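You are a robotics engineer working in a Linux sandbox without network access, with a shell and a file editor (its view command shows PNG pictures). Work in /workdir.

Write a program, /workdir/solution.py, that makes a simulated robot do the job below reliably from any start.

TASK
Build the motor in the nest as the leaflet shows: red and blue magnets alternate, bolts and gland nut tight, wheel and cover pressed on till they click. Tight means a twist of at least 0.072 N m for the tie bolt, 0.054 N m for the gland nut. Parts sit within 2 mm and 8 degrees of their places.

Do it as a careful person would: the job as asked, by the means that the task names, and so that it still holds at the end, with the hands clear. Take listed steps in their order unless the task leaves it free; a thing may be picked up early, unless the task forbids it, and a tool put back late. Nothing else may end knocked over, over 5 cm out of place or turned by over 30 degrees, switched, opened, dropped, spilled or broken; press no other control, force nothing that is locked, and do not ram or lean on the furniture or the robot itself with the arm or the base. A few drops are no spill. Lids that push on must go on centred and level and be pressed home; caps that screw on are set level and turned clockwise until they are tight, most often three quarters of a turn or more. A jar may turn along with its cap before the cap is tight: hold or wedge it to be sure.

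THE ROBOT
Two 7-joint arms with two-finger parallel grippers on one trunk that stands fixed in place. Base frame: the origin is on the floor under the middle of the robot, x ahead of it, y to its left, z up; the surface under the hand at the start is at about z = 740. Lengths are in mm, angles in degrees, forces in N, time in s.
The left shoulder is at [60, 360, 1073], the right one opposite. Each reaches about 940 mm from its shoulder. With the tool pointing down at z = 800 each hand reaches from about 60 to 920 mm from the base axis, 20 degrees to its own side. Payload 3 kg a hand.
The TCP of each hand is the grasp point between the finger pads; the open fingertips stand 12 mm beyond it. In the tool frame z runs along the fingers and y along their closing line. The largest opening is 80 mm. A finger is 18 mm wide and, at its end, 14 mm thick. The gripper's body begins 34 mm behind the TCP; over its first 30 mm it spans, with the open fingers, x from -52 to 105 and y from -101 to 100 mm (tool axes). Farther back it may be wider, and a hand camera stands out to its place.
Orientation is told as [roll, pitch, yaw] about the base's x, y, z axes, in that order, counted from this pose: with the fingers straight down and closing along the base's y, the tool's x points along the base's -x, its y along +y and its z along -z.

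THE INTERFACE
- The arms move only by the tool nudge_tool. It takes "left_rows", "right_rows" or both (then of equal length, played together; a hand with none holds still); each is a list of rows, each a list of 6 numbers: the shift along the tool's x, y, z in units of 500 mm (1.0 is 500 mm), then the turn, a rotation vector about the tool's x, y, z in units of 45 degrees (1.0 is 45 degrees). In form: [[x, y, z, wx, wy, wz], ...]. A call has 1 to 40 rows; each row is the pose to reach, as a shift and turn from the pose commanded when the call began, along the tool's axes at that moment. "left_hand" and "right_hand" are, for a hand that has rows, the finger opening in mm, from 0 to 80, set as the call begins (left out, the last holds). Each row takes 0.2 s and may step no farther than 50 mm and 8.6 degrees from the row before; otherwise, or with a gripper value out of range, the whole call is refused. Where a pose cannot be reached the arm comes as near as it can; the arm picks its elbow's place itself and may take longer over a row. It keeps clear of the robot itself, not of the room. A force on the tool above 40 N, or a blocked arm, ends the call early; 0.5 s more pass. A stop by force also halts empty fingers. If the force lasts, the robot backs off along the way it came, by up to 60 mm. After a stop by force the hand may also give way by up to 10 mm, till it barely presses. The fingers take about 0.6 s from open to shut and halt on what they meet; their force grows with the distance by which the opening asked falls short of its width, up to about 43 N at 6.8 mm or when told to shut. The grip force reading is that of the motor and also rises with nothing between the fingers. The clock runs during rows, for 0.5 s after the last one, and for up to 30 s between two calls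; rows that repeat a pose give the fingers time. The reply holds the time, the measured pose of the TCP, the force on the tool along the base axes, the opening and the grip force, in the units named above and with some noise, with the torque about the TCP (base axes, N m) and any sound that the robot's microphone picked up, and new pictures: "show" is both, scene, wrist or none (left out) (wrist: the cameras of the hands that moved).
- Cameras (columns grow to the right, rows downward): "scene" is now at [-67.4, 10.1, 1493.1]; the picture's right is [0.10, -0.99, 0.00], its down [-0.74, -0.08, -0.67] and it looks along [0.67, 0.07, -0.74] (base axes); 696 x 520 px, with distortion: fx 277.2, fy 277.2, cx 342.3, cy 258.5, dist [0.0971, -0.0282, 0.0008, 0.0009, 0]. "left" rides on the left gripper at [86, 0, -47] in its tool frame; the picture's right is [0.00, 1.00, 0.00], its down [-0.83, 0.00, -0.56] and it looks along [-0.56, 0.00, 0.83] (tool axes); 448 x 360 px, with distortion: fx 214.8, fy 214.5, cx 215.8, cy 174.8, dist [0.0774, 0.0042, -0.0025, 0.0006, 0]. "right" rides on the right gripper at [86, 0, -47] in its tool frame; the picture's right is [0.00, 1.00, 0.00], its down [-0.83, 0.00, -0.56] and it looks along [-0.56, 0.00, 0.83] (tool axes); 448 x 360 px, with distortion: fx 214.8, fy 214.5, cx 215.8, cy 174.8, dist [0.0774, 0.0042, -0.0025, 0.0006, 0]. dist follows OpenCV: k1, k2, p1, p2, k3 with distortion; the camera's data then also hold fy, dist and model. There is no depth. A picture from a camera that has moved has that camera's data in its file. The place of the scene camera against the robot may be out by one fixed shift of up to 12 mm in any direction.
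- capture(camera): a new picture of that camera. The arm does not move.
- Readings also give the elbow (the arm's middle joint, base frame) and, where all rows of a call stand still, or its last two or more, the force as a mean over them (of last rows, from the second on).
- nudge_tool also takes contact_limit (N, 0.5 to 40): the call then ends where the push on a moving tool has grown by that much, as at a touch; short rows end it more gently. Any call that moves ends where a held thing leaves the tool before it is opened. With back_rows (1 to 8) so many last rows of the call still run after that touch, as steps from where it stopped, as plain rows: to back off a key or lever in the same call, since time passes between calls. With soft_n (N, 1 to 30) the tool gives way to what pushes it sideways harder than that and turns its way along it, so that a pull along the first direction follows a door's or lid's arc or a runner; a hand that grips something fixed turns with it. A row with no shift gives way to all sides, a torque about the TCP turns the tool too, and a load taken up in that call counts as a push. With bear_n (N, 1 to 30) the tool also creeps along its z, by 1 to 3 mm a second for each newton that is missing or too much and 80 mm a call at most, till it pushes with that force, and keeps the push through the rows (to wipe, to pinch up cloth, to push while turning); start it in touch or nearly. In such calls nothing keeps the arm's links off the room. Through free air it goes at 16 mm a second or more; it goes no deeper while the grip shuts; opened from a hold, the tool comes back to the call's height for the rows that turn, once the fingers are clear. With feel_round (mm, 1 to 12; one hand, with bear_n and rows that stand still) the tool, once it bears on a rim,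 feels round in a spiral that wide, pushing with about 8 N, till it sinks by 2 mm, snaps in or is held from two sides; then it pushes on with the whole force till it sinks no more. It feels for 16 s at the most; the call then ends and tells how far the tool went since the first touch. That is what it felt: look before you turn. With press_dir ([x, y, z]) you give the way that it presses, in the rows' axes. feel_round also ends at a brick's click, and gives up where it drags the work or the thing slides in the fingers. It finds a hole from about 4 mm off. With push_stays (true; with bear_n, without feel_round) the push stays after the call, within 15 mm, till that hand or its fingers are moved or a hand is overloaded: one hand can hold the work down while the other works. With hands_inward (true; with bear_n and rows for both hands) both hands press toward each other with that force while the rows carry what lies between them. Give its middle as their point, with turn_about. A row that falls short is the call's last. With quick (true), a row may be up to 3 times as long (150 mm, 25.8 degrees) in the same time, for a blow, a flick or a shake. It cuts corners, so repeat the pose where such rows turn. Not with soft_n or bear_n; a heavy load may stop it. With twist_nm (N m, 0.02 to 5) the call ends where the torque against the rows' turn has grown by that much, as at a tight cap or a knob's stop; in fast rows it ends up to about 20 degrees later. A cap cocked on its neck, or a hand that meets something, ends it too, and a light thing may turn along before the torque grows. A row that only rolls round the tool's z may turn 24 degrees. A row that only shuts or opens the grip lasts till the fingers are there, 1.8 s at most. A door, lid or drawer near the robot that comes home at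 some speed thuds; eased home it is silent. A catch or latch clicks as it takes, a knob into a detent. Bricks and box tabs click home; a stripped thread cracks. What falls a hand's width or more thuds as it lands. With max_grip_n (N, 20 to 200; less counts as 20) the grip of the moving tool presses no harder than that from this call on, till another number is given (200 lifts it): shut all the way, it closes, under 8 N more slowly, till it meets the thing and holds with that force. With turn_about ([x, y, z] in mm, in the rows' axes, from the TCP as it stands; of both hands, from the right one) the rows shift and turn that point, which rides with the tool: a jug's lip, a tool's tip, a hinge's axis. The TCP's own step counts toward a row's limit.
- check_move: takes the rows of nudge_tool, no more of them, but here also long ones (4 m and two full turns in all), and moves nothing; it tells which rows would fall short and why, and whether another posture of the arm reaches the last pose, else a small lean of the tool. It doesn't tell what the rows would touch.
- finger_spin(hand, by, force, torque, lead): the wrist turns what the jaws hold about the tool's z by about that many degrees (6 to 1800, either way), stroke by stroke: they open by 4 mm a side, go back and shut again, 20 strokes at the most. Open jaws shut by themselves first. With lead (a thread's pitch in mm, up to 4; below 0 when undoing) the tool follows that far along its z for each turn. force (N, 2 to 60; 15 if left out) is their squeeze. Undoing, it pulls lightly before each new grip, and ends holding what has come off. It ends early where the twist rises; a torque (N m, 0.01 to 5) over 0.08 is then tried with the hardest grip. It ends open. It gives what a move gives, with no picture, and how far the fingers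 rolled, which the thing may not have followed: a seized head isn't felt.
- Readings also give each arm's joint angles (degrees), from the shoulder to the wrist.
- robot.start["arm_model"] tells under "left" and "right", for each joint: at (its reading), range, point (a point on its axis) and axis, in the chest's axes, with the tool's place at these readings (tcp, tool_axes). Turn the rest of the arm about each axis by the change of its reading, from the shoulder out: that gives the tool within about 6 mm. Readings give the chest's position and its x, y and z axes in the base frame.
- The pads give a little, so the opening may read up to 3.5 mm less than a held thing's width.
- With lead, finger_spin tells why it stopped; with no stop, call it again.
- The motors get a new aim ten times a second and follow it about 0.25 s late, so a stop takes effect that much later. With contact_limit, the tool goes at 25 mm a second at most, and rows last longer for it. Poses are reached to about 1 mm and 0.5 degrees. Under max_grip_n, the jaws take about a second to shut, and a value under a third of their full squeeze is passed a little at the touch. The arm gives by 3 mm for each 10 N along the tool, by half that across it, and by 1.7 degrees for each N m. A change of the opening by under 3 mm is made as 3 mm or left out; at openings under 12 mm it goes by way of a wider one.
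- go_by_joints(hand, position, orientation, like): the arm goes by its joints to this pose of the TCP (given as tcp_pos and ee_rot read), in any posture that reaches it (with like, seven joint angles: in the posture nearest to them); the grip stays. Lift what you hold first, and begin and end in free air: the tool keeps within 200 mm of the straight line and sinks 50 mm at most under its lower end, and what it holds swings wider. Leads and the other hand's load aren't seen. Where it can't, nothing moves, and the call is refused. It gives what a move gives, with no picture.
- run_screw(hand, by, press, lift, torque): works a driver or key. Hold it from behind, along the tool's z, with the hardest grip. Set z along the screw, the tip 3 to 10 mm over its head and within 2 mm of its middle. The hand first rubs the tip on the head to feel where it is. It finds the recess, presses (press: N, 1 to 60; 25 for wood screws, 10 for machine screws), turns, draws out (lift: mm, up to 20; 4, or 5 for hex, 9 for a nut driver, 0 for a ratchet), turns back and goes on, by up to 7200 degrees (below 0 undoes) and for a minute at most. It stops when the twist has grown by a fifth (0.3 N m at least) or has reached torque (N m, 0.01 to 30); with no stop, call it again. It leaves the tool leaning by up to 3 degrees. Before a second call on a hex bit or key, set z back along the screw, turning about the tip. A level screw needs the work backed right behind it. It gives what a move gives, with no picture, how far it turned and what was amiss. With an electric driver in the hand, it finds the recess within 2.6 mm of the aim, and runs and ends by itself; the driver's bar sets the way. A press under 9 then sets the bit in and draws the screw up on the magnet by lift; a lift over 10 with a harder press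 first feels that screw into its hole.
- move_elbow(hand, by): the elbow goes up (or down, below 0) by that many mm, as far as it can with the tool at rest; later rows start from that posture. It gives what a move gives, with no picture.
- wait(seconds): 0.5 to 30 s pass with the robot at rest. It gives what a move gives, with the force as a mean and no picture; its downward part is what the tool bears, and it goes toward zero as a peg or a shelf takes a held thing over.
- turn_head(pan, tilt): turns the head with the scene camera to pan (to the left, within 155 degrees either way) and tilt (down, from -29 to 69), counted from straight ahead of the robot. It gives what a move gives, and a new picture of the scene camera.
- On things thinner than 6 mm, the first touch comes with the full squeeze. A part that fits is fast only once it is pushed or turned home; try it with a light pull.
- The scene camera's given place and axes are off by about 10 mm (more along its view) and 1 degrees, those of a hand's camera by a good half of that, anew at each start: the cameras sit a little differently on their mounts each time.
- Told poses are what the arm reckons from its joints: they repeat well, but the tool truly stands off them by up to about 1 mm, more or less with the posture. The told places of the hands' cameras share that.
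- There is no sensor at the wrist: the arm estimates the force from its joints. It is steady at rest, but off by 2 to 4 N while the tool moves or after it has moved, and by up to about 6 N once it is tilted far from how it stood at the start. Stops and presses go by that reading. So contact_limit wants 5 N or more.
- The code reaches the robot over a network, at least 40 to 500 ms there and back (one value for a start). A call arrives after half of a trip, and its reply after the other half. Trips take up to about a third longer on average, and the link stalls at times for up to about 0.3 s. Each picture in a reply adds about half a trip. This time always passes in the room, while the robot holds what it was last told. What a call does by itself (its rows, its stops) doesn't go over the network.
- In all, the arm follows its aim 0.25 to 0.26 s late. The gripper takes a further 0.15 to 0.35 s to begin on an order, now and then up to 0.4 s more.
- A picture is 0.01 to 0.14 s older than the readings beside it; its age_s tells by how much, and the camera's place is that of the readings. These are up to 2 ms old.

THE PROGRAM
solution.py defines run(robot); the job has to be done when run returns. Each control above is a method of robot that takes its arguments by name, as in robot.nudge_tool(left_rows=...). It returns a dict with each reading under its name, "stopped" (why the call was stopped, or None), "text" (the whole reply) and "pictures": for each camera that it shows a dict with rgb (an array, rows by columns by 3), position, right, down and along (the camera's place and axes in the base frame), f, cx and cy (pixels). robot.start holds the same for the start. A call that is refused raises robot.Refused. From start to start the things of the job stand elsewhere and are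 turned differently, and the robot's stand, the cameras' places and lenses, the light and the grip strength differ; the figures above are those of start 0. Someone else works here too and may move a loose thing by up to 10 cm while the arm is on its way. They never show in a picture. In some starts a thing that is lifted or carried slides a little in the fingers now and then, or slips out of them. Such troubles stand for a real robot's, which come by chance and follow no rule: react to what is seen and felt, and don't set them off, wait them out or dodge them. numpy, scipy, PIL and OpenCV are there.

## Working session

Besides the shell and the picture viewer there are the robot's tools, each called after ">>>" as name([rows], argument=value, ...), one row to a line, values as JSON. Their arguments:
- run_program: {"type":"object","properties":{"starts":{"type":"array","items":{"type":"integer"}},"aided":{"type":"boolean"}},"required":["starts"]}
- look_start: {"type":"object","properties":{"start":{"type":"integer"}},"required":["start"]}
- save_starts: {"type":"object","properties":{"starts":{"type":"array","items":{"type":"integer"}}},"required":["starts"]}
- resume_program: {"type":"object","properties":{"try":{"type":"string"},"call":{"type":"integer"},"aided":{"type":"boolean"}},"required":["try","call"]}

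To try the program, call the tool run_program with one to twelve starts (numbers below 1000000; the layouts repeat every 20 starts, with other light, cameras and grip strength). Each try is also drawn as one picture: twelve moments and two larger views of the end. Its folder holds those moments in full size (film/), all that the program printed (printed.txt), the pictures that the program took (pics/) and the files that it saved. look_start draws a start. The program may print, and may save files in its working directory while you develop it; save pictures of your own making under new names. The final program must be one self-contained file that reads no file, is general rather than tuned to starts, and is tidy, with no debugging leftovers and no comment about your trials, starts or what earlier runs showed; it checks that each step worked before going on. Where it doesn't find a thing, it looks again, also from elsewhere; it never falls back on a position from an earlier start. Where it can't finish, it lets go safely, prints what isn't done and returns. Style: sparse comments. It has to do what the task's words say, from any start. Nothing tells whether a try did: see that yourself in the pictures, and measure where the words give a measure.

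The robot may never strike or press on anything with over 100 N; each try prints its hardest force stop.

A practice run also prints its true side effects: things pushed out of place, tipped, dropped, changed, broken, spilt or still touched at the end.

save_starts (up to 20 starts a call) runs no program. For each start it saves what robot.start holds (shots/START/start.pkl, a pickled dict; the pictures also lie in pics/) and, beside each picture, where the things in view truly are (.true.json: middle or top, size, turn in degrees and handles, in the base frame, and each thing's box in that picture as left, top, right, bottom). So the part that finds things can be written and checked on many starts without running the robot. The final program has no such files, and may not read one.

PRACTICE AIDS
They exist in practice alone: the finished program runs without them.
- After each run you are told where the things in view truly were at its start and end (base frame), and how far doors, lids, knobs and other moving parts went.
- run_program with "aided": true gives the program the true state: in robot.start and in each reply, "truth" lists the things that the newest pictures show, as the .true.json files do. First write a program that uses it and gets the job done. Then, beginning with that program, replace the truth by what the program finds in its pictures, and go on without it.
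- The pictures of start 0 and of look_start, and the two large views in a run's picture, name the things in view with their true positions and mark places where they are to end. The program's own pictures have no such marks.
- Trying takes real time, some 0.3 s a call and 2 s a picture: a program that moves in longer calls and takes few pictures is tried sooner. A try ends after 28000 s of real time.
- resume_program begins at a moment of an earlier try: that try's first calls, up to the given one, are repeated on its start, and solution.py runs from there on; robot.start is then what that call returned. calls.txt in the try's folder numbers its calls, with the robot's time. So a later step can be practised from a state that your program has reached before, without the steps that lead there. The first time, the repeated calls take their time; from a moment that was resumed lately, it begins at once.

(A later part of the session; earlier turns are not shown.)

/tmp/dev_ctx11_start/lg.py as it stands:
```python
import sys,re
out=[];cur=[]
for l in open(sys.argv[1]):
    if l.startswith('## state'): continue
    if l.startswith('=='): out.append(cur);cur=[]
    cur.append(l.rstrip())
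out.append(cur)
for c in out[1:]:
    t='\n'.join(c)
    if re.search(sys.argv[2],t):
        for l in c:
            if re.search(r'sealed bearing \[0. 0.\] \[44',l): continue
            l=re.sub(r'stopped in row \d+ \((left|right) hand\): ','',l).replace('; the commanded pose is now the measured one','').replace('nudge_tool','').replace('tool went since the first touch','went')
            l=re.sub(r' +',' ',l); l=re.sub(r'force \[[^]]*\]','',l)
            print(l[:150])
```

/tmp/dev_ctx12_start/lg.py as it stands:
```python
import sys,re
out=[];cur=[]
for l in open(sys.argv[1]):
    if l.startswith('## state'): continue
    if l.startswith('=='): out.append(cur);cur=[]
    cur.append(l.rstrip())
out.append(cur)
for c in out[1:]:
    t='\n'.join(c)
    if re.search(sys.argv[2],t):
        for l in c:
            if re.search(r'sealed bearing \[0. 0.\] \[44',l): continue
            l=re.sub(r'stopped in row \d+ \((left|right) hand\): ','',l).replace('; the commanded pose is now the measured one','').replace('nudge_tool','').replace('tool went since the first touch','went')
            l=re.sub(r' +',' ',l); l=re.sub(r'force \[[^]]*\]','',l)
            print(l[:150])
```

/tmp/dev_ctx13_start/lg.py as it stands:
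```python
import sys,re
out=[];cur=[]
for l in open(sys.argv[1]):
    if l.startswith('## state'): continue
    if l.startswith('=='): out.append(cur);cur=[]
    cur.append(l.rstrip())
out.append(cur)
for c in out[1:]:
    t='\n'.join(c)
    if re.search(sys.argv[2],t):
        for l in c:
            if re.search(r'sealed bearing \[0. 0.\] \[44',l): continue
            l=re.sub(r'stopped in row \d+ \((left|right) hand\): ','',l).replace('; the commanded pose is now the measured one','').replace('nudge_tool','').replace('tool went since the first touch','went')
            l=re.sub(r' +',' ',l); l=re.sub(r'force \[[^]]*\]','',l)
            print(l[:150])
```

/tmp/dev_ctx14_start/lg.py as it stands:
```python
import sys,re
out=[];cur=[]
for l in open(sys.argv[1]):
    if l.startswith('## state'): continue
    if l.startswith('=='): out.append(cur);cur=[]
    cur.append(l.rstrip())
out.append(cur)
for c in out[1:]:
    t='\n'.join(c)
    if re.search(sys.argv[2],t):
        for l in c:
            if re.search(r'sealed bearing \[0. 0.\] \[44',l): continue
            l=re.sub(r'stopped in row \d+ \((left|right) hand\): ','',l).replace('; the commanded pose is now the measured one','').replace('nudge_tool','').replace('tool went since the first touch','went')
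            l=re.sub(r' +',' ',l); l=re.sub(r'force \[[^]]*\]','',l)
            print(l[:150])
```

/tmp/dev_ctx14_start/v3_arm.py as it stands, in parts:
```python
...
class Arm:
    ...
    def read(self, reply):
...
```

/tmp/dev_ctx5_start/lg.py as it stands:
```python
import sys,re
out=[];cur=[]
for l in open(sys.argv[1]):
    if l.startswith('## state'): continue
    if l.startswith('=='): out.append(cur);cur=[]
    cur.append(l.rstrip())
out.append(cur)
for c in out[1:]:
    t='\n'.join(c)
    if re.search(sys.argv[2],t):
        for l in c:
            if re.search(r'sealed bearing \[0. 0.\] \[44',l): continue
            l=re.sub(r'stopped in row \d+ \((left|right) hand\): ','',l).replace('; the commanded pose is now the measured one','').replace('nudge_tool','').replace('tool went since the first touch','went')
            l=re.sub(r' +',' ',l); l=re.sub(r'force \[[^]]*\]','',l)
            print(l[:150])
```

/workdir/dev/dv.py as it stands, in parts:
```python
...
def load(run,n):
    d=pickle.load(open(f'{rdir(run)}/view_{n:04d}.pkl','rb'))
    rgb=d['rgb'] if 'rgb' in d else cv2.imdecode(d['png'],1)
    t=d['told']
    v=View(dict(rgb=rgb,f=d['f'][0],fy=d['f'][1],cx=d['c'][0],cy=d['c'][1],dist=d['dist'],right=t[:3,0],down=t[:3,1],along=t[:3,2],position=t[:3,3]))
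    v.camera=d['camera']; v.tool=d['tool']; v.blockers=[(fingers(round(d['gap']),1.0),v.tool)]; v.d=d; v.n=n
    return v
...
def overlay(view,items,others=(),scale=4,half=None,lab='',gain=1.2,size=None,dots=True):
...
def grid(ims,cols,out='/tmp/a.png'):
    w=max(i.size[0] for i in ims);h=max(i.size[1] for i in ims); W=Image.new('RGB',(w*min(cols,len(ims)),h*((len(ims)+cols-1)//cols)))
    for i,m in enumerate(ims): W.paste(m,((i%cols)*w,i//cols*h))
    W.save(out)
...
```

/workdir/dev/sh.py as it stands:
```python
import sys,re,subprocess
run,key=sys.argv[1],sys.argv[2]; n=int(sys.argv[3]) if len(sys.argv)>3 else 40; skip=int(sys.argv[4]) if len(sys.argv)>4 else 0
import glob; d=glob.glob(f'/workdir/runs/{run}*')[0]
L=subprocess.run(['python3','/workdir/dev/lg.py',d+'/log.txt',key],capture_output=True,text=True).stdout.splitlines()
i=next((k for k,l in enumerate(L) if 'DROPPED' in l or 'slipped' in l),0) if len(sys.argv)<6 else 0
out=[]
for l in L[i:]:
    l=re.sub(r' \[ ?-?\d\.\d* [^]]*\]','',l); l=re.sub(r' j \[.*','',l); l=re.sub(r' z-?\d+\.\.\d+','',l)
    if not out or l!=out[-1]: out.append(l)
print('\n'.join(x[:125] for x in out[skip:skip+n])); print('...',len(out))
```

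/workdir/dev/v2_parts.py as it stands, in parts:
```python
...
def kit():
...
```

```bash
cd /workdir/dev; cat v2_parts.py; sed -n 1,200p v3_arm.py | grep -n "def " ; cat h_log.py | head -120
```

```text
# ---------------------------------------------------------------- the kit (mm; z = 0 is a thing's underside)

BOLT_HOLES = corners(23.5)
SLOTS = [(11.8, 0.0), (0.0, 11.8), (-11.8, 0.0), (0.0, -11.8)]

NEST = Shape(Slab(box(61, 61), 0, 6, "t"),
             Slab(box(42.5, 42.5, cut=6), 6, 40, "ts", [(Disc(19.5), 36.2, 41), Disc(5.3)]),
             *(Slab(box(*((4.6, 6.5, s * 35, t * 20.7) if k else (6.5, 4.6, t * 20.7, s * 35))), 40, 45)
               for k in (0, 1) for s in (-1, 1) for t in (-1, 1)),
             marks=[(Disc(19.5), 40), (Disc(5.3), 36.2)], step=2.0)
FLANGE = Shape(Slab(box(30, 30, cut=3), 3, 10, "ts", [(Disc(13.2), 6, 11), Disc(7)]),
               Slab(Disc(24.7), 10, 13.5, "", [Disc(13.6)]), Slab(Disc(19), 0, 3, "", [Disc(7)]),
               marks=[(Disc(14.2), 13.5), (Disc(7.1), 6), (Disc(24), 13.7), *((Disc(2.2, *c), 10) for c in BOLT_HOLES)],
               under=[(box(30, 30, cut=3), 3), (Disc(19), 0), (Disc(7), 0), *((Disc(2.2, *c), 3) for c in BOLT_HOLES)])
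SHIELD = Shape(Slab(box(30, 30, cut=3), 0, 12.3, "ts", [Disc(6)]),
               Slab(Disc(23.9), 12.3, 16.2, "th", [Disc(21.6)]),
               *(Slab(Disc(2.6, *c), 12.3, 17) for c in corners(11.3)),
               *(Slab(Disc(1.3, *c), 17, 23.5) for c in corners(11.3)),
               marks=[(Disc(6), 12.5), *((Disc(2.55, *c), 12.3) for c in BOLT_HOLES)],
               under=[(Disc(13.2), 0), *((Disc(2.55, *c), 0) for c in BOLT_HOLES), (box(30, 30, cut=3), 0)])
ROTOR = Shape(Slab(Disc(3.5), 0, 1.4), Slab(Disc(4.8), 1.4, 40, "sb"), Slab(Disc(6.5), 40, 45), Slab(Disc(16.4), 45, 76.5, "tsb"),
              Slab(Disc(4.8), 76.5, 107, "ts"), Slab(Disc(2.9), 107, 114.6, "ts"), step=1.0,
              marks=[(box(6.2, 2.2, x, y) if y else box(2.2, 6.2, x, y), 76.7) for x, y in SLOTS])
STATOR = Shape(Slab(box(29.7, 29.7, cut=17), 0, 52, "tsbh", [Disc(24.8)]), Slab(Disc(24.8), 4, 44, "", [Disc(17.5)]),
               Slab(box(2, 8, -32), 30, 42), under=[(Disc(24.8), 0)], step=1.6)
BEARING = Shape(Slab(Disc(12.9), 0.3, 7.9, "tb", [Disc(5)]), marks=[(Disc(10.7), 7.9), (Disc(7.1), 7.9), (Disc(4.95), 7.9)])
INNER_RACE = Shape(Slab(Disc(12.9), 0.3, 7.9), marks=[(Disc(7.1), 7.9)])
RING = Shape(Slab(Disc(16), 0.3, 3, "tb"), Slab(Disc(8), 3, 7.8, "th", [Disc(4.9)]), under=[(Disc(4.9), 0.3)])
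WASHER = Shape(Slab(Disc(12), 0, 1.4, "t", [Disc(5.3)]))
MAGNET = Shape(Slab(box(6, 2), 1.2, 28.4, "tsb"), Slab(box(5.2, 1.2), 0, 29.6, "tb"), step=0.7)
BOLT = Shape(Slab(Disc(2.15), 0.6, 66, "s"), Slab(Disc(4.4), 66, 70, "tsb"), step=0.7)
BOLT_HOLE = Shape(Slab(Disc(4), 62, 63, "h", [Disc(2.55)]), step=0.7)
BOARD = Shape(Slab(Disc(20.3), 0, 1.6, "t", [Disc(6.5)]), Slab(box(2.8, 6.2, -16), 1.6, 7.6, "t"),
              marks=[(Disc(3.1, *c), 1.6) for c in corners(11.3)],
              under=[(Disc(20.3), 0), (Disc(6.5), 0), *((Disc(3.1, *c), 0) for c in corners(11.3))])
WHEEL = Shape(Slab(Disc(12), 0, 9, "tsb"), Slab(Disc(6.5), 9, 10, "h", [Disc(3)]), step=1.0)
COVER = Shape(Slab(Disc(26.6), 0, 21.3, "tsb"), Slab(Disc(25), 21.3, 23), Slab(Disc(7.5), 23, 32, "th", [Disc(4.8)]),
              under=[(Disc(24.3), 0)], step=1.6)
NUT = Shape(Slab(Disc(11.8), 0, 11, "sb"), Slab(Disc(11), 11, 15, "th", [Disc(3.8)]), under=[(Disc(7.7), 0)], step=1.0)
DRIVER = Shape(Slab(Disc(3), 0, 85), Slab(Disc(13), 85, 118), Slab(box(6, 3.3, -24.7), 102, 108, "t"),
               Slab(rounded(20.8, 6), 118, 217, "tsb"), Slab(box(17, 17), 113, 221), step=1.6,
               marks=[(box(5, 1), 221), (box(1, 5), 221)])

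# Fixtures in the nest's frame.
TRAY = Shape(Slab(box(22, 110, 80, 298), 0, 8, "t"),
             *(Slab(Disc(r, 80, y), 8, z) for y in (211, 269, 327, 385) for r, z in ((8, 16.8), (4.4, 24))), step=4)
MAGNET_RACK = Shape(Slab(box(16, 72, -50, -170), 0, 16, "t"), step=4)
BOLT_RACK = Shape(Slab(box(14, 72, 105, -145), 0, 46, "t"), step=4)
TOOL_STAND = Shape(Slab(box(35, 95, 100, -350), 0, 70, "t"), step=4)
ROTOR_STAND = Shape(Slab(box(26, 26, 75, 125, cut=5), 0, 44, "th", [Disc(5.3, 75, 125)]), step=2)
BOARD_STAND = Shape(Slab(Disc(21, -35, -310), 0, 6), Slab(Disc(9, -35, -310), 6, 16.8))
FIXTURES = [NEST, TRAY, MAGNET_RACK, BOLT_RACK, TOOL_STAND, ROTOR_STAND, BOARD_STAND]
NEST_PLATE = Shape(NEST.slabs[0])
PROPS = Shape(Slab(Disc(4, 100, -395), 0, 100), Slab(Disc(17, 100, -395), 90, 198), Slab(box(100, 130, 395, 450), 0, 110), step=50)
WALLS = Shape(Slab(box(900, 50, 0, 705), 0, 900), Slab(box(50, 900, 525, 0), 0, 900), step=50)
LEAFLET = Shape(*(Slab(box(85 - 6.25 * k, 107, 82 + 6.25 * k, y), 0, 19.2 * (k + 1)) for k in range(13) for y in (-107, 107)),
                step=50)


class Hold:
    """Where the jaws can pinch a part: the width there, a point on its axis, how far the TCP stays short of that point,
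    the turns of the jaws that suit (None: any) and how far they may sit off the middle. With placing, the part can go
    into the motor from this hold; with ends, the jaws close along its axis, out from it by that much."""

    def __init__(self, width, z, short=0.0, jaws=None, aside=0.0, placing=False, girth=0.0, ends=False, out=0.0):
        self.width, self.short, self.jaws, self.aside, self.placing, self.out = width, short, jaws, aside, placing, out
        self.girth, self.ends, self.frame = max(girth, width), ends, pose(z=z, roll=90 * ends)


class Part:
    """seat and home are poses in the nest's frame; the part looks the same after each period of turn (0: round) and,
    with flips, upside down. Over its seat it meets the motor at the height entry and may be let go below the height
    loose. It is aimed at the part named onto. plug: the middle of its white connector, and its period without that.
    press: the opening with which the fingertips can press it down."""

    def __init__(self, name, shape, seat, entry, loose, holds, period=0, flips=False, home=None, onto=None, plug=None,
                 press=None):
        self.name, self.shape, self.seat, self.entry, self.loose, self.holds = name, shape, seat, entry, loose, holds
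        self.period, self.flips, self.home, self.onto, self.plug, self.press = period, flips, home, onto, plug, press
        body = max(shape.slabs, key=lambda slab: slab.outline.r ** 2 * (slab.z1 - slab.z0))
        self.flip, self.slender = pose(z=body.z0 + body.z1, roll=180), shape.height > 2 * holds[0].width
        self.pose, self.lost, self.oriented, self.fitted, self.fast, self.colour = None, False, True, False, False, 0

    @property
    def middle(self):
        return apply(self.pose, self.shape.middle)


def kit():
    square, eight, wide, flat = (0, 90, 180, 270), range(0, 360, 45), (90, 270), (0, 180)

    def top(*numbers):
        return Hold(*numbers, placing=True)

    def ends(length):
        return Hold(length, length / 2, 8, flat, ends=True)

    def bearing(name, z, entry, loose, short, y, onto):
        return Part(name, BEARING, pose(z=z), entry, loose, [top(25.6, 5.5, short)], 0, True, pose(80, y, 17), onto,
                    press=13 if onto else 0)

    parts = [
        Part("flange", FLANGE, pose(z=37), 6, 4.5, [top(60, 7, 7, square, 20)], 90),
        bearing("front bearing", 44, 7, 6.2, 9, 211, None),
        Part("rotor", ROTOR, pose(z=12), 40, 5,
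             [top(9.6, 94), Hold(32.8, 56), Hold(9.6, 28), Hold(31.5, 60.7, 8, flat, ends=True, out=12)], 90),
        *(Part(f"magnet {i + 1}", MAGNET, None, 30, 18,
               [top(12, 27, 0, wide), Hold(12, 1, 0, wide), Hold(4, 1, 0, flat), ends(29.6)],
               180, True, pose(-50, -116 - 36 * i, 4), "rotor") for i in range(4)),
        Part("balance ring", RING, pose(z=88.5), 38.5, 15, [top(32, 2, 5.5), top(16, 6, 9.8)], home=pose(80, 327, 17),
             onto="rotor", press=13),
        Part("stator", STATOR, pose(z=47.5), 80, 3, [top(59.4, 49, 2, eight), Hold(59.4, 8, 6, eight)], 360,
             plug=((-32, 0, 39), 45)),
        bearing("rear bearing", 97, 30, 12, 6, 269, "rotor"),
        Part("washer", WASHER, pose(z=105), 22, 10, [top(24, 1.2, 6)], 0, True, pose(80, 385, 17), "rotor", press=13),
        Part("shield", SHIELD, pose(z=97.5), 30, 3, [top(60, 9, 6, square, 20)], 90),
        *(Part(f"bolt {i + 1}", BOLT, pose(*c, 47), 63, 24,
               [Hold(4.4, 55.5, placing=True, girth=8.8), Hold(4.4, 34), Hold(4.4, 12), ends(69.6)],
               home=pose(105, -91 - 36 * i, 4), onto="shield") for i, c in enumerate(BOLT_HOLES)),
        Part("driver", DRIVER, pose(100, -306, 5), 65, 2, [top(42, 199, 0, square), Hold(42, 135, 0, square)], 360,
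             home=pose(100, -306, 5)),
        Part("hall board", BOARD, pose(z=114.5), 12.5, 5, [top(40.6, 1.2, 7.5)], 360, home=pose(-35, -310, 17), onto="shield",
             plug=((-16, 0, 5), 90)),
        Part("wheel", WHEEL, pose(z=119), 8, 4.5, [top(24, 6.5, 7.7)], flips=True, onto="rotor", press=0),
        Part("cover", COVER, pose(z=110), 20, 3.2, [top(53.2, 17, 2)], onto="shield", press=0),
        Part("gland nut", NUT, pose(z=137), 6, 4.6, [top(23.6, 10, 4)], onto="cover"),
    ]
    return {p.name: p for p in parts}
22:def fingers(gap, grown=0.0):
28:def hand_at(T, gap):
32:def heading(T):
36:def lean(T):
47:    def __init__(self, robot, side):
65:    def read(self, reply):
76:    def tool(self):
80:    def target(self):
84:    def load(self):
88:    def chain(self, joints):
98:    def posture(self, T):
112:    def bearing(self, T):
115:    def swing(self, T):
119:    def wrist(self, T):
124:    def stretch(self, T):
127:    def forearm(self, wrist):
134:    def bend(self, T):
142:    def strain(self, T):
150:    def body(self, poses):
163:    def drawn_in(self, T, spare=4.0, least=0.0):
171:    def leaned(self, T, pivot, spare=6.0):
180:    def between(self, A, B, step=40.0, turn=7.5):
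191:    def call(self, name, **arguments):
def rel(job, T): return fmt(inv(job.nest) @ T)
def nm(job, part, T=None): return tt(job, part.name, apply(part.pose if T is None else T, part.shape.middle))
@after(Sight, 'calibrate')
def _(job, f, arm): print('calibrated', arm.side, untwist(arm.fix), 'bias', arm.bias, fmt(job.nest))
@after(Sight, 'survey')
def _(job, r):
    for p in job.parts.values():
        if p.home is None: print('   found', p.name, rel(job, p.pose), [t['centre'] - job.nest[:3, 3].round() for k, t in job.robot.truth.items() if k.endswith(tn(p.name))][:1])
@after(Sight, 'confirm')
def _(job, ok, part, views, span, least=0, keep=False): print(f'   confirm v{views[-1].n}', ok, round(LAST[0].score, 2), LAST[0].x, rel(job, LAST[0].pose), nm(job, part, LAST[0].pose))
@after(Sight, 'check_grasp')
def _(job, ok, arm, view, doubt=0): f, slid = job.verdict; print(f'   in hand v{view.n}', round(f.score, 2), 'SLID' if f in slid else round(max([0] + [s.score for s in slid]), 2), f.x, 'load', rel(job, arm.load), nm(job, arm.part, arm.load))
@after(Sight, 'recognise')
def _(job, f, part, views, cloud, upright):
    if not upright: print(f'   recognise v{views[0].n}', len(cloud), round(f.score, 2), rel(job, f.pose), nm(job, part, f.pose))
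@after(Sight, 'find')
def _(job, r, part): print('   FOUND', part.name, rel(job, part.pose), nm(job, part))
@after(Sight, 'redness')
def _(job, r, *a): print('   redness', round(r, 2))
@after(Hands, 'close_on')
def _(job, r, part, at, plan): arm = plan.arm; print('   gripped', arm.side, fmt(arm.grasp), 'lean', round(lean(arm.tool)), 'cost', round(plan.cost), 'gap', arm.gap, 'j', arm.joints.round())
@after(Planner, 'stroke')
def _(job, r, part, arm, grasp, known, tight=False): print('   STROKE', part.name, rel(job, part.pose), r and (round(lean(r[0])), r[1]), len(known), tight)
@after(Hands, 'set_aside')
def _(job, r, arm): print('   ASIDE', rel(job, arm.load))
@after(Hands, 'hand_over')
def _(job, r, arm): print('   HANDED', r and rel(job, job.other(arm).load))
@after(Hands, 'sight_held')
def _(job, T, arm, views): print(f'   held v{views[0].n}', round(LAST[0].score, 2), untwist(inv(arm.load) @ T), 'leans', lean(arm.tool).round(), lean(job.other(arm).tool).round(), rel(job, T), nm(job, arm.part, T))
@after(Job, 'lower')
def _(job, h, arm, T, entry=0): print(f'   lowered to {h:.1f}', rel(job, arm.load), 'force', arm.force)
@after(Job, 'sink')
def _(job, ok, arm, T): print('   sunk' if ok else '   MISSED', (arm.tool - T)[:3, 3].round(1))
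@after(Job, 'press')
def _(job, h, arm, part, force): print(f'   pressed {h:.1f}')
@after(Job, 'inspect')
def _(job, ok, arm, part):
    if part.shape is MAGNET: return print(f'   inspect v{job.robot.n}', ok, nm(job, part), '| base', rel(job, job.parts['rotor'].pose))
    s, a = job.verdict[:2]
    print(f'   inspect v{job.robot.n}', ok, round(s.score, 2), s.x, '| rival', round(a.score, 2), rel(job, a.pose), nm(job, part), '| base', part.onto and rel(job, job.parts[part.onto].pose))
_persist = Job.persist
def persist(job, step, *a, **k):
    print('==', step.__name__, getattr(a[0], 'name', '') if a else '', f't={job.robot.t:.0f}'); job.robot.limit = job.robot.t + 900
    r = _persist(job, step, *a, **k)
    if r and a: a[0].fitted = True
    job.done = getattr(job, 'done', 0) + bool(r and a); job.verdict = None
    snapshot(job, 'ok' if r else 'FAILED'); return r
Job.persist = persist
```

```bash
cd /workdir/dev; python3 sh.py 041_start394 '== fit magnet 1' 30 0; echo; python3 sh.py 041_start394 '== fit magnet 4' 30;  echo; python3 sh.py 041_start381 '== fit magnet 1' 30
```

```text
the magnet 1 slipped out of the right hand
 redness -0.01
 redness 0.01
 confirm v129 True 0.81 (-116.4,-90.5,0.5 y-0.0 t0.2) TRUE[-117, -91, 5] y55 t0
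 recognise v132 379 0.78 (-25.3,-63.6,4.3 y-8.7 t90.9) TRUE[-28, -78, 2] y-101 t90
 FOUND magnet 1 (-25.3,-63.6,4.3 y-8.7 t90.9) TRUE[-28, -78, 2] y-101 t90
 confirm v136 True 0.86 (-25.4,-63.9,4.3 y-8.7 t90.9) TRUE[-28, -78, 2] y-101 t90
 redness 1.01
 STROKE magnet 1 (-25.4,-63.9,4.3 y-8.7 t90.9) None 70 False
 confirm v137 True 0.71 (-30.6,-92.6,3.8 y-12.8 t89.1) TRUE[-28, -78, 2] y-101 t90
 confirm v138 True 0.77 (-30.7,-92.1,3.9 y-12.7 t88.8) TRUE[-28, -78, 2] y-101 t90
 confirm v138 True 0.71 (-30.7,-92.5,4.1 y-12.9 t88.7) TRUE[-28, -78, 2] y-101 t90
the magnet 1 was not gripped well
 confirm v144 True 0.86 (-20.9,-93.8,4.1 y-11.7 t88.8) TRUE[-18, -79, 2] y65 t90
 redness 1.01
 STROKE magnet 1 (-20.9,-93.8,4.1 y-11.7 t88.8) None 77 False
 confirm v145 True 0.73 (-20.5,-93.5,4.1 y-11.5 t88.8) TRUE[-18, -79, 2] y65 t90
 confirm v146 True 0.83 (-21.0,-96.2,4.0 y-11.5 t89.7) TRUE[-18, -79, 2] y65 t90
 confirm v146 True 0.7 (-20.7,-94.4,4.7 y-11.5 t88.5) TRUE[-18, -79, 2] y65 t90
 [148 ] row 3 (right): touch
the magnet 1 was not gripped well
 confirm v155 True 0.84 (-18.5,-94.3,4.6 y-11.4 t88.6) TRUE[-16, -79, 2] y83 t90
 redness 1.04
 STROKE magnet 1 (-18.5,-94.3,4.6 y-11.4 t88.6) None 76 False
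 confirm v156 True 0.68 (-18.4,-94.5,4.8 y-11.8 t88.6) TRUE[-16, -79, 2] y83 t90
 confirm v157 True 0.82 (-19.0,-97.3,4.5 y-11.6 t89.6) TRUE[-16, -79, 2] y83 t90
 confirm v157 True 0.66 (-18.4,-94.5,4.8 y-11.8 t88.3) TRUE[-16, -79, 2] y83 t90
the magnet 1 was not gripped well
 confirm v163 True 0.85 (-14.2,-94.3,4.7 y-9.5 t88.3) TRUE[-12, -79, 2] y-160 t90
 redness 1.02
... 35

DROPPED magnet 4 row 5 of 20 at (-40.7,-168.3,46.8 y-22.0 t0.3)
 confirm v457 False 0.21 (-47.4,-225.3,4.0 y-1.1 t0.1)
 confirm v457 True 0.78 (-116.5,-90.9,0.5 y-0.0 t0.3) TRUE[-117, -91, 5] y55 t0
 recognise v459 252 0.67 (-60.7,-170.5,18.1 y17.4 t89.2) TRUE[-62, -156, 18] y35 t90
 FOUND magnet 4 (-60.7,-170.5,18.1 y17.4 t89.2) TRUE[-62, -156, 18] y35 t90
 confirm v463 True 0.77 (-60.5,-170.5,18.1 y17.0 t89.2) TRUE[-62, -156, 18] y35 t90
 redness -1.05
 confirm v464 True 0.81 (-62.6,-141.0,18.5 y-10.5 t90.8) TRUE[-62, -156, 18] y35 t90
 confirm v465 True 0.71 (-62.7,-141.1,18.5 y-10.2 t90.7) TRUE[-62, -156, 18] y35 t90
 confirm v465 True 0.64 (-62.5,-141.4,19.4 y-10.3 t90.7) TRUE[-62, -156, 18] y35 t90
 gripped right (-0.0,10.5,14.8 y-164.8 t90.0) lean 1 cost 28 gap 28.4
 HANDED False
 [471 ] row 2 (right): the force on the tool passed its limit at 40 N (the readings are from after the stop)
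 ASIDE (-129.9,-144.4,2.0 y-9.9 t90.1)
 confirm v474 True 0.74 (-129.1,-144.8,2.9 y-10.1 t89.9) TRUE[-129, -160, 2] y98 t90
 confirm v475 True 0.67 (-129.9,-144.6,2.9 y-10.1 t89.9) TRUE[-129, -160, 2] y98 t90
 confirm v475 True 0.62 (-129.0,-144.8,3.1 y-10.1 t90.0) TRUE[-129, -160, 2] y98 t90
 gripped right (1.2,10.3,14.8 y-169.7 t90.0) lean 1 cost 24 gap 28.4
 HANDED False
 [480 ] row 3 (right): touch
 ASIDE (-130.7,-144.8,2.9 y-8.3 t89.9)
 confirm v483 True 0.77 (-130.5,-145.0,2.8 y-8.3 t90.0) TRUE[-131, -160, 2] y-180 t90
 confirm v484 True 0.65 (-131.2,-144.8,2.7 y-8.0 t90.1) TRUE[-131, -160, 2] y-180 t90
 confirm v484 True 0.63 (-130.5,-144.9,3.0 y-8.1 t90.2) TRUE[-131, -160, 2] y-180 t90
 gripped right (0.1,10.3,14.8 y-169.9 t90.0) lean 2 cost 26 gap 28.4
 HANDED False
 [489 ] row 3 (right): touch
 ASIDE (-130.0,-145.7,3.3 y-7.2 t90.1)
 confirm v492 True 0.77 (-130.3,-145.6,2.7 y-6.9 t90.0) TRUE[-130, -161, 2] y134 t90
 confirm v493 True 0.69 (-130.5,-145.4,2.7 y-7.2 t90.1) TRUE[-130, -161, 2] y134 t90
... 128

DROPPED magnet 1 row 5 of 18 at (-50.3,-116.2,92.2 y4.0 t0.1)
 confirm v153 False 0.41 (-52.7,-115.3,3.3 y-0.2 t0.1) TRUE[-61, -115, 22] y-93 t90
 confirm v153 True 0.7 (19.9,-89.1,1.0 y-0.0 t0.1) TRUE[20, -89, 16] y152 t0
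 recognise v156 188 0.38 (-74.4,-114.7,16.3 y2.8 t48.9) TRUE[-61, -115, 22] y-93 t90
 recognise v164 209 0.34 (-68.6,-114.5,0.1 y-1.1 t0.1) TRUE[-61, -115, 22] y-93 t90
 FOUND magnet 1 (-74.4,-114.7,16.3 y2.8 t48.9) TRUE[-61, -115, 22] y-93 t90
 confirm v168 True 0.45 (-70.2,-116.1,16.3 y9.2 t48.9) TRUE[-61, -115, 22] y-93 t90
 redness 1.04
 confirm v169 True 0.32 (-49.5,-112.4,36.7 y-178.8 t131.1) TRUE[-61, -115, 22] y-93 t90
 confirm v172 False 0.27 (-50.0,-115.0,36.8 y179.5 t131.2) TRUE[-61, -115, 22] y-93 t90
the magnet 1 is not where it was
 confirm v177 False 0.37 (-52.9,-115.4,3.4 y-0.0 t0.1) TRUE[-61, -115, 22] y-93 t90
 confirm v177 True 0.68 (20.0,-89.2,0.9 y-0.1 t0.2) TRUE[20, -89, 16] y152 t0
 recognise v179 206 0.35 (-74.3,-115.6,17.0 y-7.5 t60.0) TRUE[-61, -115, 22] y-93 t90
 recognise v189 218 0.44 (-71.9,-114.6,15.5 y-2.9 t46.7) TRUE[-61, -115, 22] y-93 t90
 recognise v198 204 0.36 (-68.5,-114.4,0.1 y-1.6 t0.2) TRUE[-61, -115, 22] y-93 t90
 recognise v202 2 0.03 (-45.7,-0.9,-0.0 y79.3 t0.0)
 recognise v210 211 0.41 (-73.0,-115.8,10.8 y-11.0 t50.1) TRUE[-61, -115, 22] y-93 t90
 FOUND magnet 1 (-71.9,-114.6,15.5 y-2.9 t46.7) TRUE[-61, -115, 22] y-93 t90
 confirm v214 True 0.32 (-72.6,-114.4,15.5 y-7.2 t46.7) TRUE[-61, -115, 22] y-93 t90
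 redness 1.08
 confirm v217 False 0.26 (-51.0,-116.6,35.8 y174.9 t133.3) TRUE[-61, -115, 22] y-93 t90
the magnet 1 is not where it was
 confirm v222 False 0.4 (-53.2,-115.3,3.3 y-0.2 t0.1) TRUE[-61, -115, 22] y-93 t90
 confirm v222 True 0.68 (19.8,-89.2,0.8 y-0.0 t0.1)
 recognise v224 201 0.35 (-74.5,-115.7,17.0 y-5.7 t56.6) TRUE[-61, -115, 22] y-93 t90
 recognise v234 205 0.38 (-75.5,-114.3,17.2 y-4.3 t57.5) TRUE[-61, -115, 22] y-93 t90
 recognise v239 4 0.05 (-42.1,-1.9,-0.8 y90.2 t1.3)
 recognise v247 226 0.46 (-72.6,-115.1,12.5 y-2.4 t47.3) TRUE[-61, -115, 22] y-93 t90
 FOUND magnet 1 (-72.6,-115.1,12.5 y-2.4 t47.3) TRUE[-61, -115, 22] y-93 t90
... 52
```

```bash
cd /workdir/dev; cat > /tmp/p.py <<'E'
exec(open('/workdir/dev/dv.py').read())
ims=[]
for run,ns,name in (('041_start394',(136,137,138),'magnet 1'),('041_start386',(453,454,461),'bolt 2'),('041_start381',(156,157,158),'magnet 1')):
    for n in ns:
        v=load(run,n); T=load(run,n+1).d['poses'][name]
        if T is None: T=load(run,168).d['poses'][name]
        sh=kit()[name].shape
        ims.append(overlay(v,[(sh,T)],size=380,lab=f'{run} {n}'))
grid(ims,3)
E
OMP_NUM_THREADS=1 python3 /tmp/p.py; sed -n 1,46p v3_arm.py; sed -n 191,277p v3_arm.py
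```

```text
# ---------------------------------------------------------------- arms

TABLE = 740.0
MOUNT = pose(85.8, 0, -47.3) @ pose(yaw=90, roll=-34.27)
WRIST_BACK, WRIST_OUT, UPPER_ARM, FOREARM, STRETCH = 207.0, 88.0, 326.6, 392.8, 712.0

# The hand in the tool's frame.
PALM = Shape(Slab(box(22, 101), -64, -34), Slab(box(11, 20, -41), -64, -34), Slab(box(18, 16, 88), -75, -33),
             Slab(box(25, 8, 47), -80, -58))
CUFF = Shape(Slab(box(32, 103), -105, -64), Slab(box(11, 20, -41), -105, -64), Slab(Disc(50), -265, -105))
HAND_SKIN = np.vstack([PALM.skin(11), CUFF.skin(30)])

# The wrist and the forearm's underside: back along the forearm, toward the robot's middle, up.
WRIST_SKIN = np.array([(x, y, z) for y in range(-68, 137, 34) for x, z in Disc(61).p[::2]]
                      + [(x, y, z) for x, low, high in ((45, -20, 135), (85, 0, 125), (125, -10, 110), (165, -50, 90), (210, -60, 70))
                         for y, z in zip(np.linspace(low, high, 5), (-30, -56, -60, -56, -30))])


@functools.lru_cache(None)
def fingers(gap, grown=0.0):
    steps = ((9, 0, 14.6, 6, 12), (9, 0, 18, -6, 6), (9.5, 4, 21, -14, -6), (10.5, 4, 26, -34, -14))
    return Shape(*(Slab(box(a + grown, (outer - inner) / 2 + grown, 0, side * (gap + inner + outer) / 2), z0, z1 + grown / 2)
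                   for side in (-1, 1) for a, inner, outer, z0, z1 in steps))


def hand_at(T, gap):
    return [(shape, T) for shape in (fingers(round(gap), 1.0), PALM, CUFF)]


def heading(T):
    return yaw_of(T @ DOWN)


def lean(T):
    return tilt_of(T @ DOWN)


class Trouble(Exception):
    """A step did not go as it should; it may be tried again."""


class Arm:
    """One arm. Its poses are in the frame that its camera's reported place defines."""

    def call(self, name, **arguments):
        """A control that leaves the arm where it has come to."""
        try:
            reply = self.read(getattr(self.robot, name)(hand=self.side, **arguments))
        except self.robot.Refused:
            self.read(self.robot.wait(seconds=0.5))
            raise
        finally:
            self.aim = self.told.copy()
        self.check_hold()
        return reply

    def play(self, poses, gap=None, rest=0, show=False, **options):
        """Runs through the poses; returns the reason if the arm was stopped on the way."""
        poses = [shifted(T, *self.bias) for T in poses]
        poses += [poses[-1]] * rest
        if gap is not None:
            self.opening = options[self.side + "_hand"] = float(np.clip(gap, 0, 80))
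        stopped = None
        while poses and not stopped:
            steps = [untwist(inv(self.aim) @ T) for T in poses[:40]]
            n = next((i for i, s in enumerate(steps) if np.linalg.norm(s[3:]) > 120), len(steps))
            if show and n == len(poses):
                options["show"] = "wrist"
            options[self.side + "_rows"] = [[float(v) for v in np.r_[s[:3] / 500, s[3:] / 45]] for s in steps[:n]]
            stopped = self.read(self.robot.nudge_tool(**options))["stopped"]
            options.pop(self.side + "_hand", None)
            self.aim, poses = poses[n - 1], poses[n:]
            miss = untwist(inv(self.aim) @ self.told)
            if not stopped and (np.linalg.norm(miss[:3]) > 16 or np.linalg.norm(miss[3:]) > 8) and "bear_n" not in options:
                stopped, self.cramped = "fell short", True
        if stopped or "bear_n" in options:
            self.aim = self.told.copy()
        elif rest >= 2 and np.linalg.norm(self.force) < 5 and "contact_limit" not in options:
            self.aim = self.aim @ twist(miss * (0.8, 0.8, 0.8, 0.5, 0.5, 0.5))
        self.check_hold()
        if "blocked" in (stopped or ""):
            self.lift_elbow()
        return stopped

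    def check_hold(self):
        if self.part and (self.gap < max(1.0, 0.3 * self.hold.width) or "left the tool" in (self.reply["stopped"] or "")):
            part, self.part = self.part, None
            part.pose, part.lost = self.load, True
            raise Trouble(f"the {part.name} slipped out of the {self.side} hand")

    def move(self, T, step=40.0, **options):
        return self.play(self.between(self.target, T, step), **options)

    def swing_to(self, T):
        """Goes to T by the joints, which also puts the elbow up again."""
        goal = shifted(T, *self.bias)
        angles = Rotation.from_matrix((goal @ DOWN)[:3, :3]).as_euler("xyz", degrees=True)
        like, self.cramped = self.posture(T), False
        return self.call("go_by_joints", position=goal[:3, 3].tolist(), orientation=angles.tolist(),
                         **({} if like is None else {"like": like.tolist()}))["stopped"]

    def lift_elbow(self):
        """Brings the elbow up again where it has drifted to a side."""
        pivots = self.chain(self.joints)[1]
        axis, out = unit(pivots[5] - pivots[0]), pivots[3] - pivots[0]
        out -= axis * (out @ axis)
        droop, aim = np.linalg.norm(out) * np.hypot(*axis[:2]) - out[2], self.aim
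        if droop > (40 if self.part else 12):
            self.call("move_elbow", by=float(droop))
            self.aim = aim

    def grip(self, gap, rest=3, **options):
        return self.play([self.target], gap=gap, rest=rest, **options)

    def bear(self, force, rest, **options):
        """Pushes straight down with that force, then eases off. What is over 30 N is added only if no click has come."""
        way, clicks = {"press_dir": (-self.aim[2, :3]).tolist()} if lean(self.aim) > 2 else {}, self.clicks
        self.play([self.target], rest=rest, bear_n=min(force, 30), **way, **options)
        if force > 30 and self.clicks == clicks:
            self.play([shifted(self.target, z=(30 - force) / 3)], rest=2)
        self.play([self.target], rest=4, bear_n=3, **way)

    def view(self):
        """The picture that came with the last reply, or a new one."""
        if self.side not in (self.reply.get("pictures") or {}):
            self.play([self.target], rest=2, show=True)
        view = View(self.reply["pictures"][self.side], self.fix, self.shift)
        view.tool = view.told @ inv(MOUNT)
        view.blockers = [(fingers(round(self.gap), 1.0), view.tool)]
        self.bias += 0.7 * (self.told[:3, 3] - view.tool[:3, 3] - self.bias)
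        return viewTraceback (most recent call last):
  File "/tmp/p.py", line 5, in <module>
    v=load(run,n); T=load(run,n+1).d['poses'][name]
                     ~~~~^^^^^^^^^
  File "<string>", line 10, in load
FileNotFoundError: [Errno 2] No such file or directory: '/workdir/runs/041_start394/view_0139.pkl'
```

View /tmp/a.png

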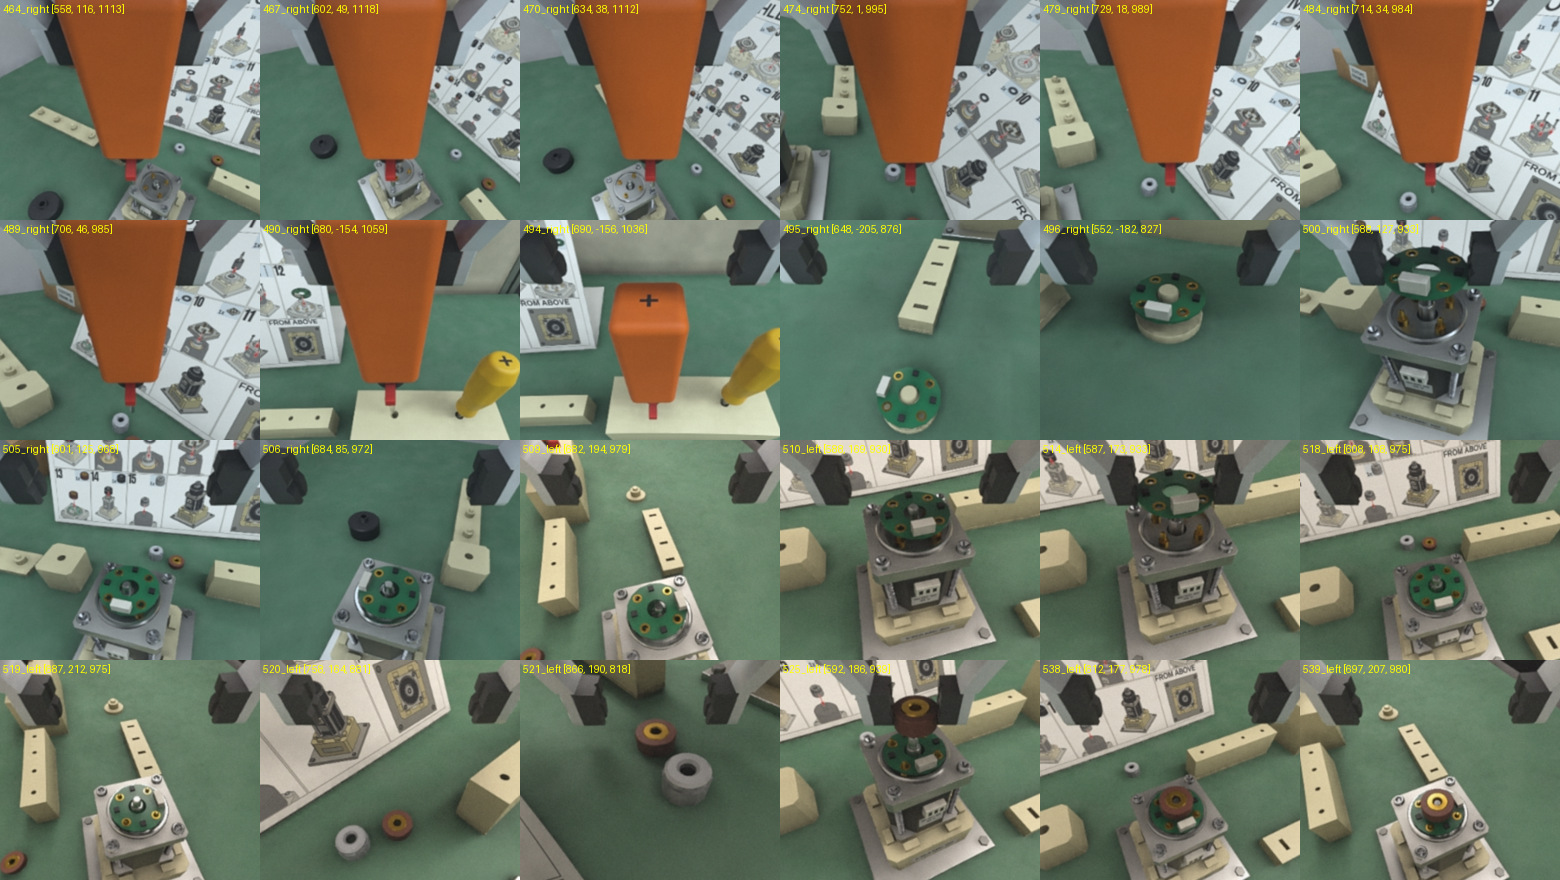

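```bash
cd /workdir/dev; cat > /tmp/p.py <<'E'
exec(open('/workdir/dev/dv.py').read())
ims=[]
for run,ns,name,k in (('041_start394',(136,137,138),'magnet 1',138),('041_start386',(453,454,461),'bolt 2',454),('041_start381',(156,157,158),'magnet 1',168)):
    for n in ns:
        v=load(run,n); T=load(run,k).d['poses'][name]
        sh=kit()[name].shape
        ims.append(overlay(v,[(sh,T)],size=330,lab=f'{run} {n}'))
grid(ims,3)
E
OMP_NUM_THREADS=1 python3 /tmp/p.py
```

```text
(no output)
```

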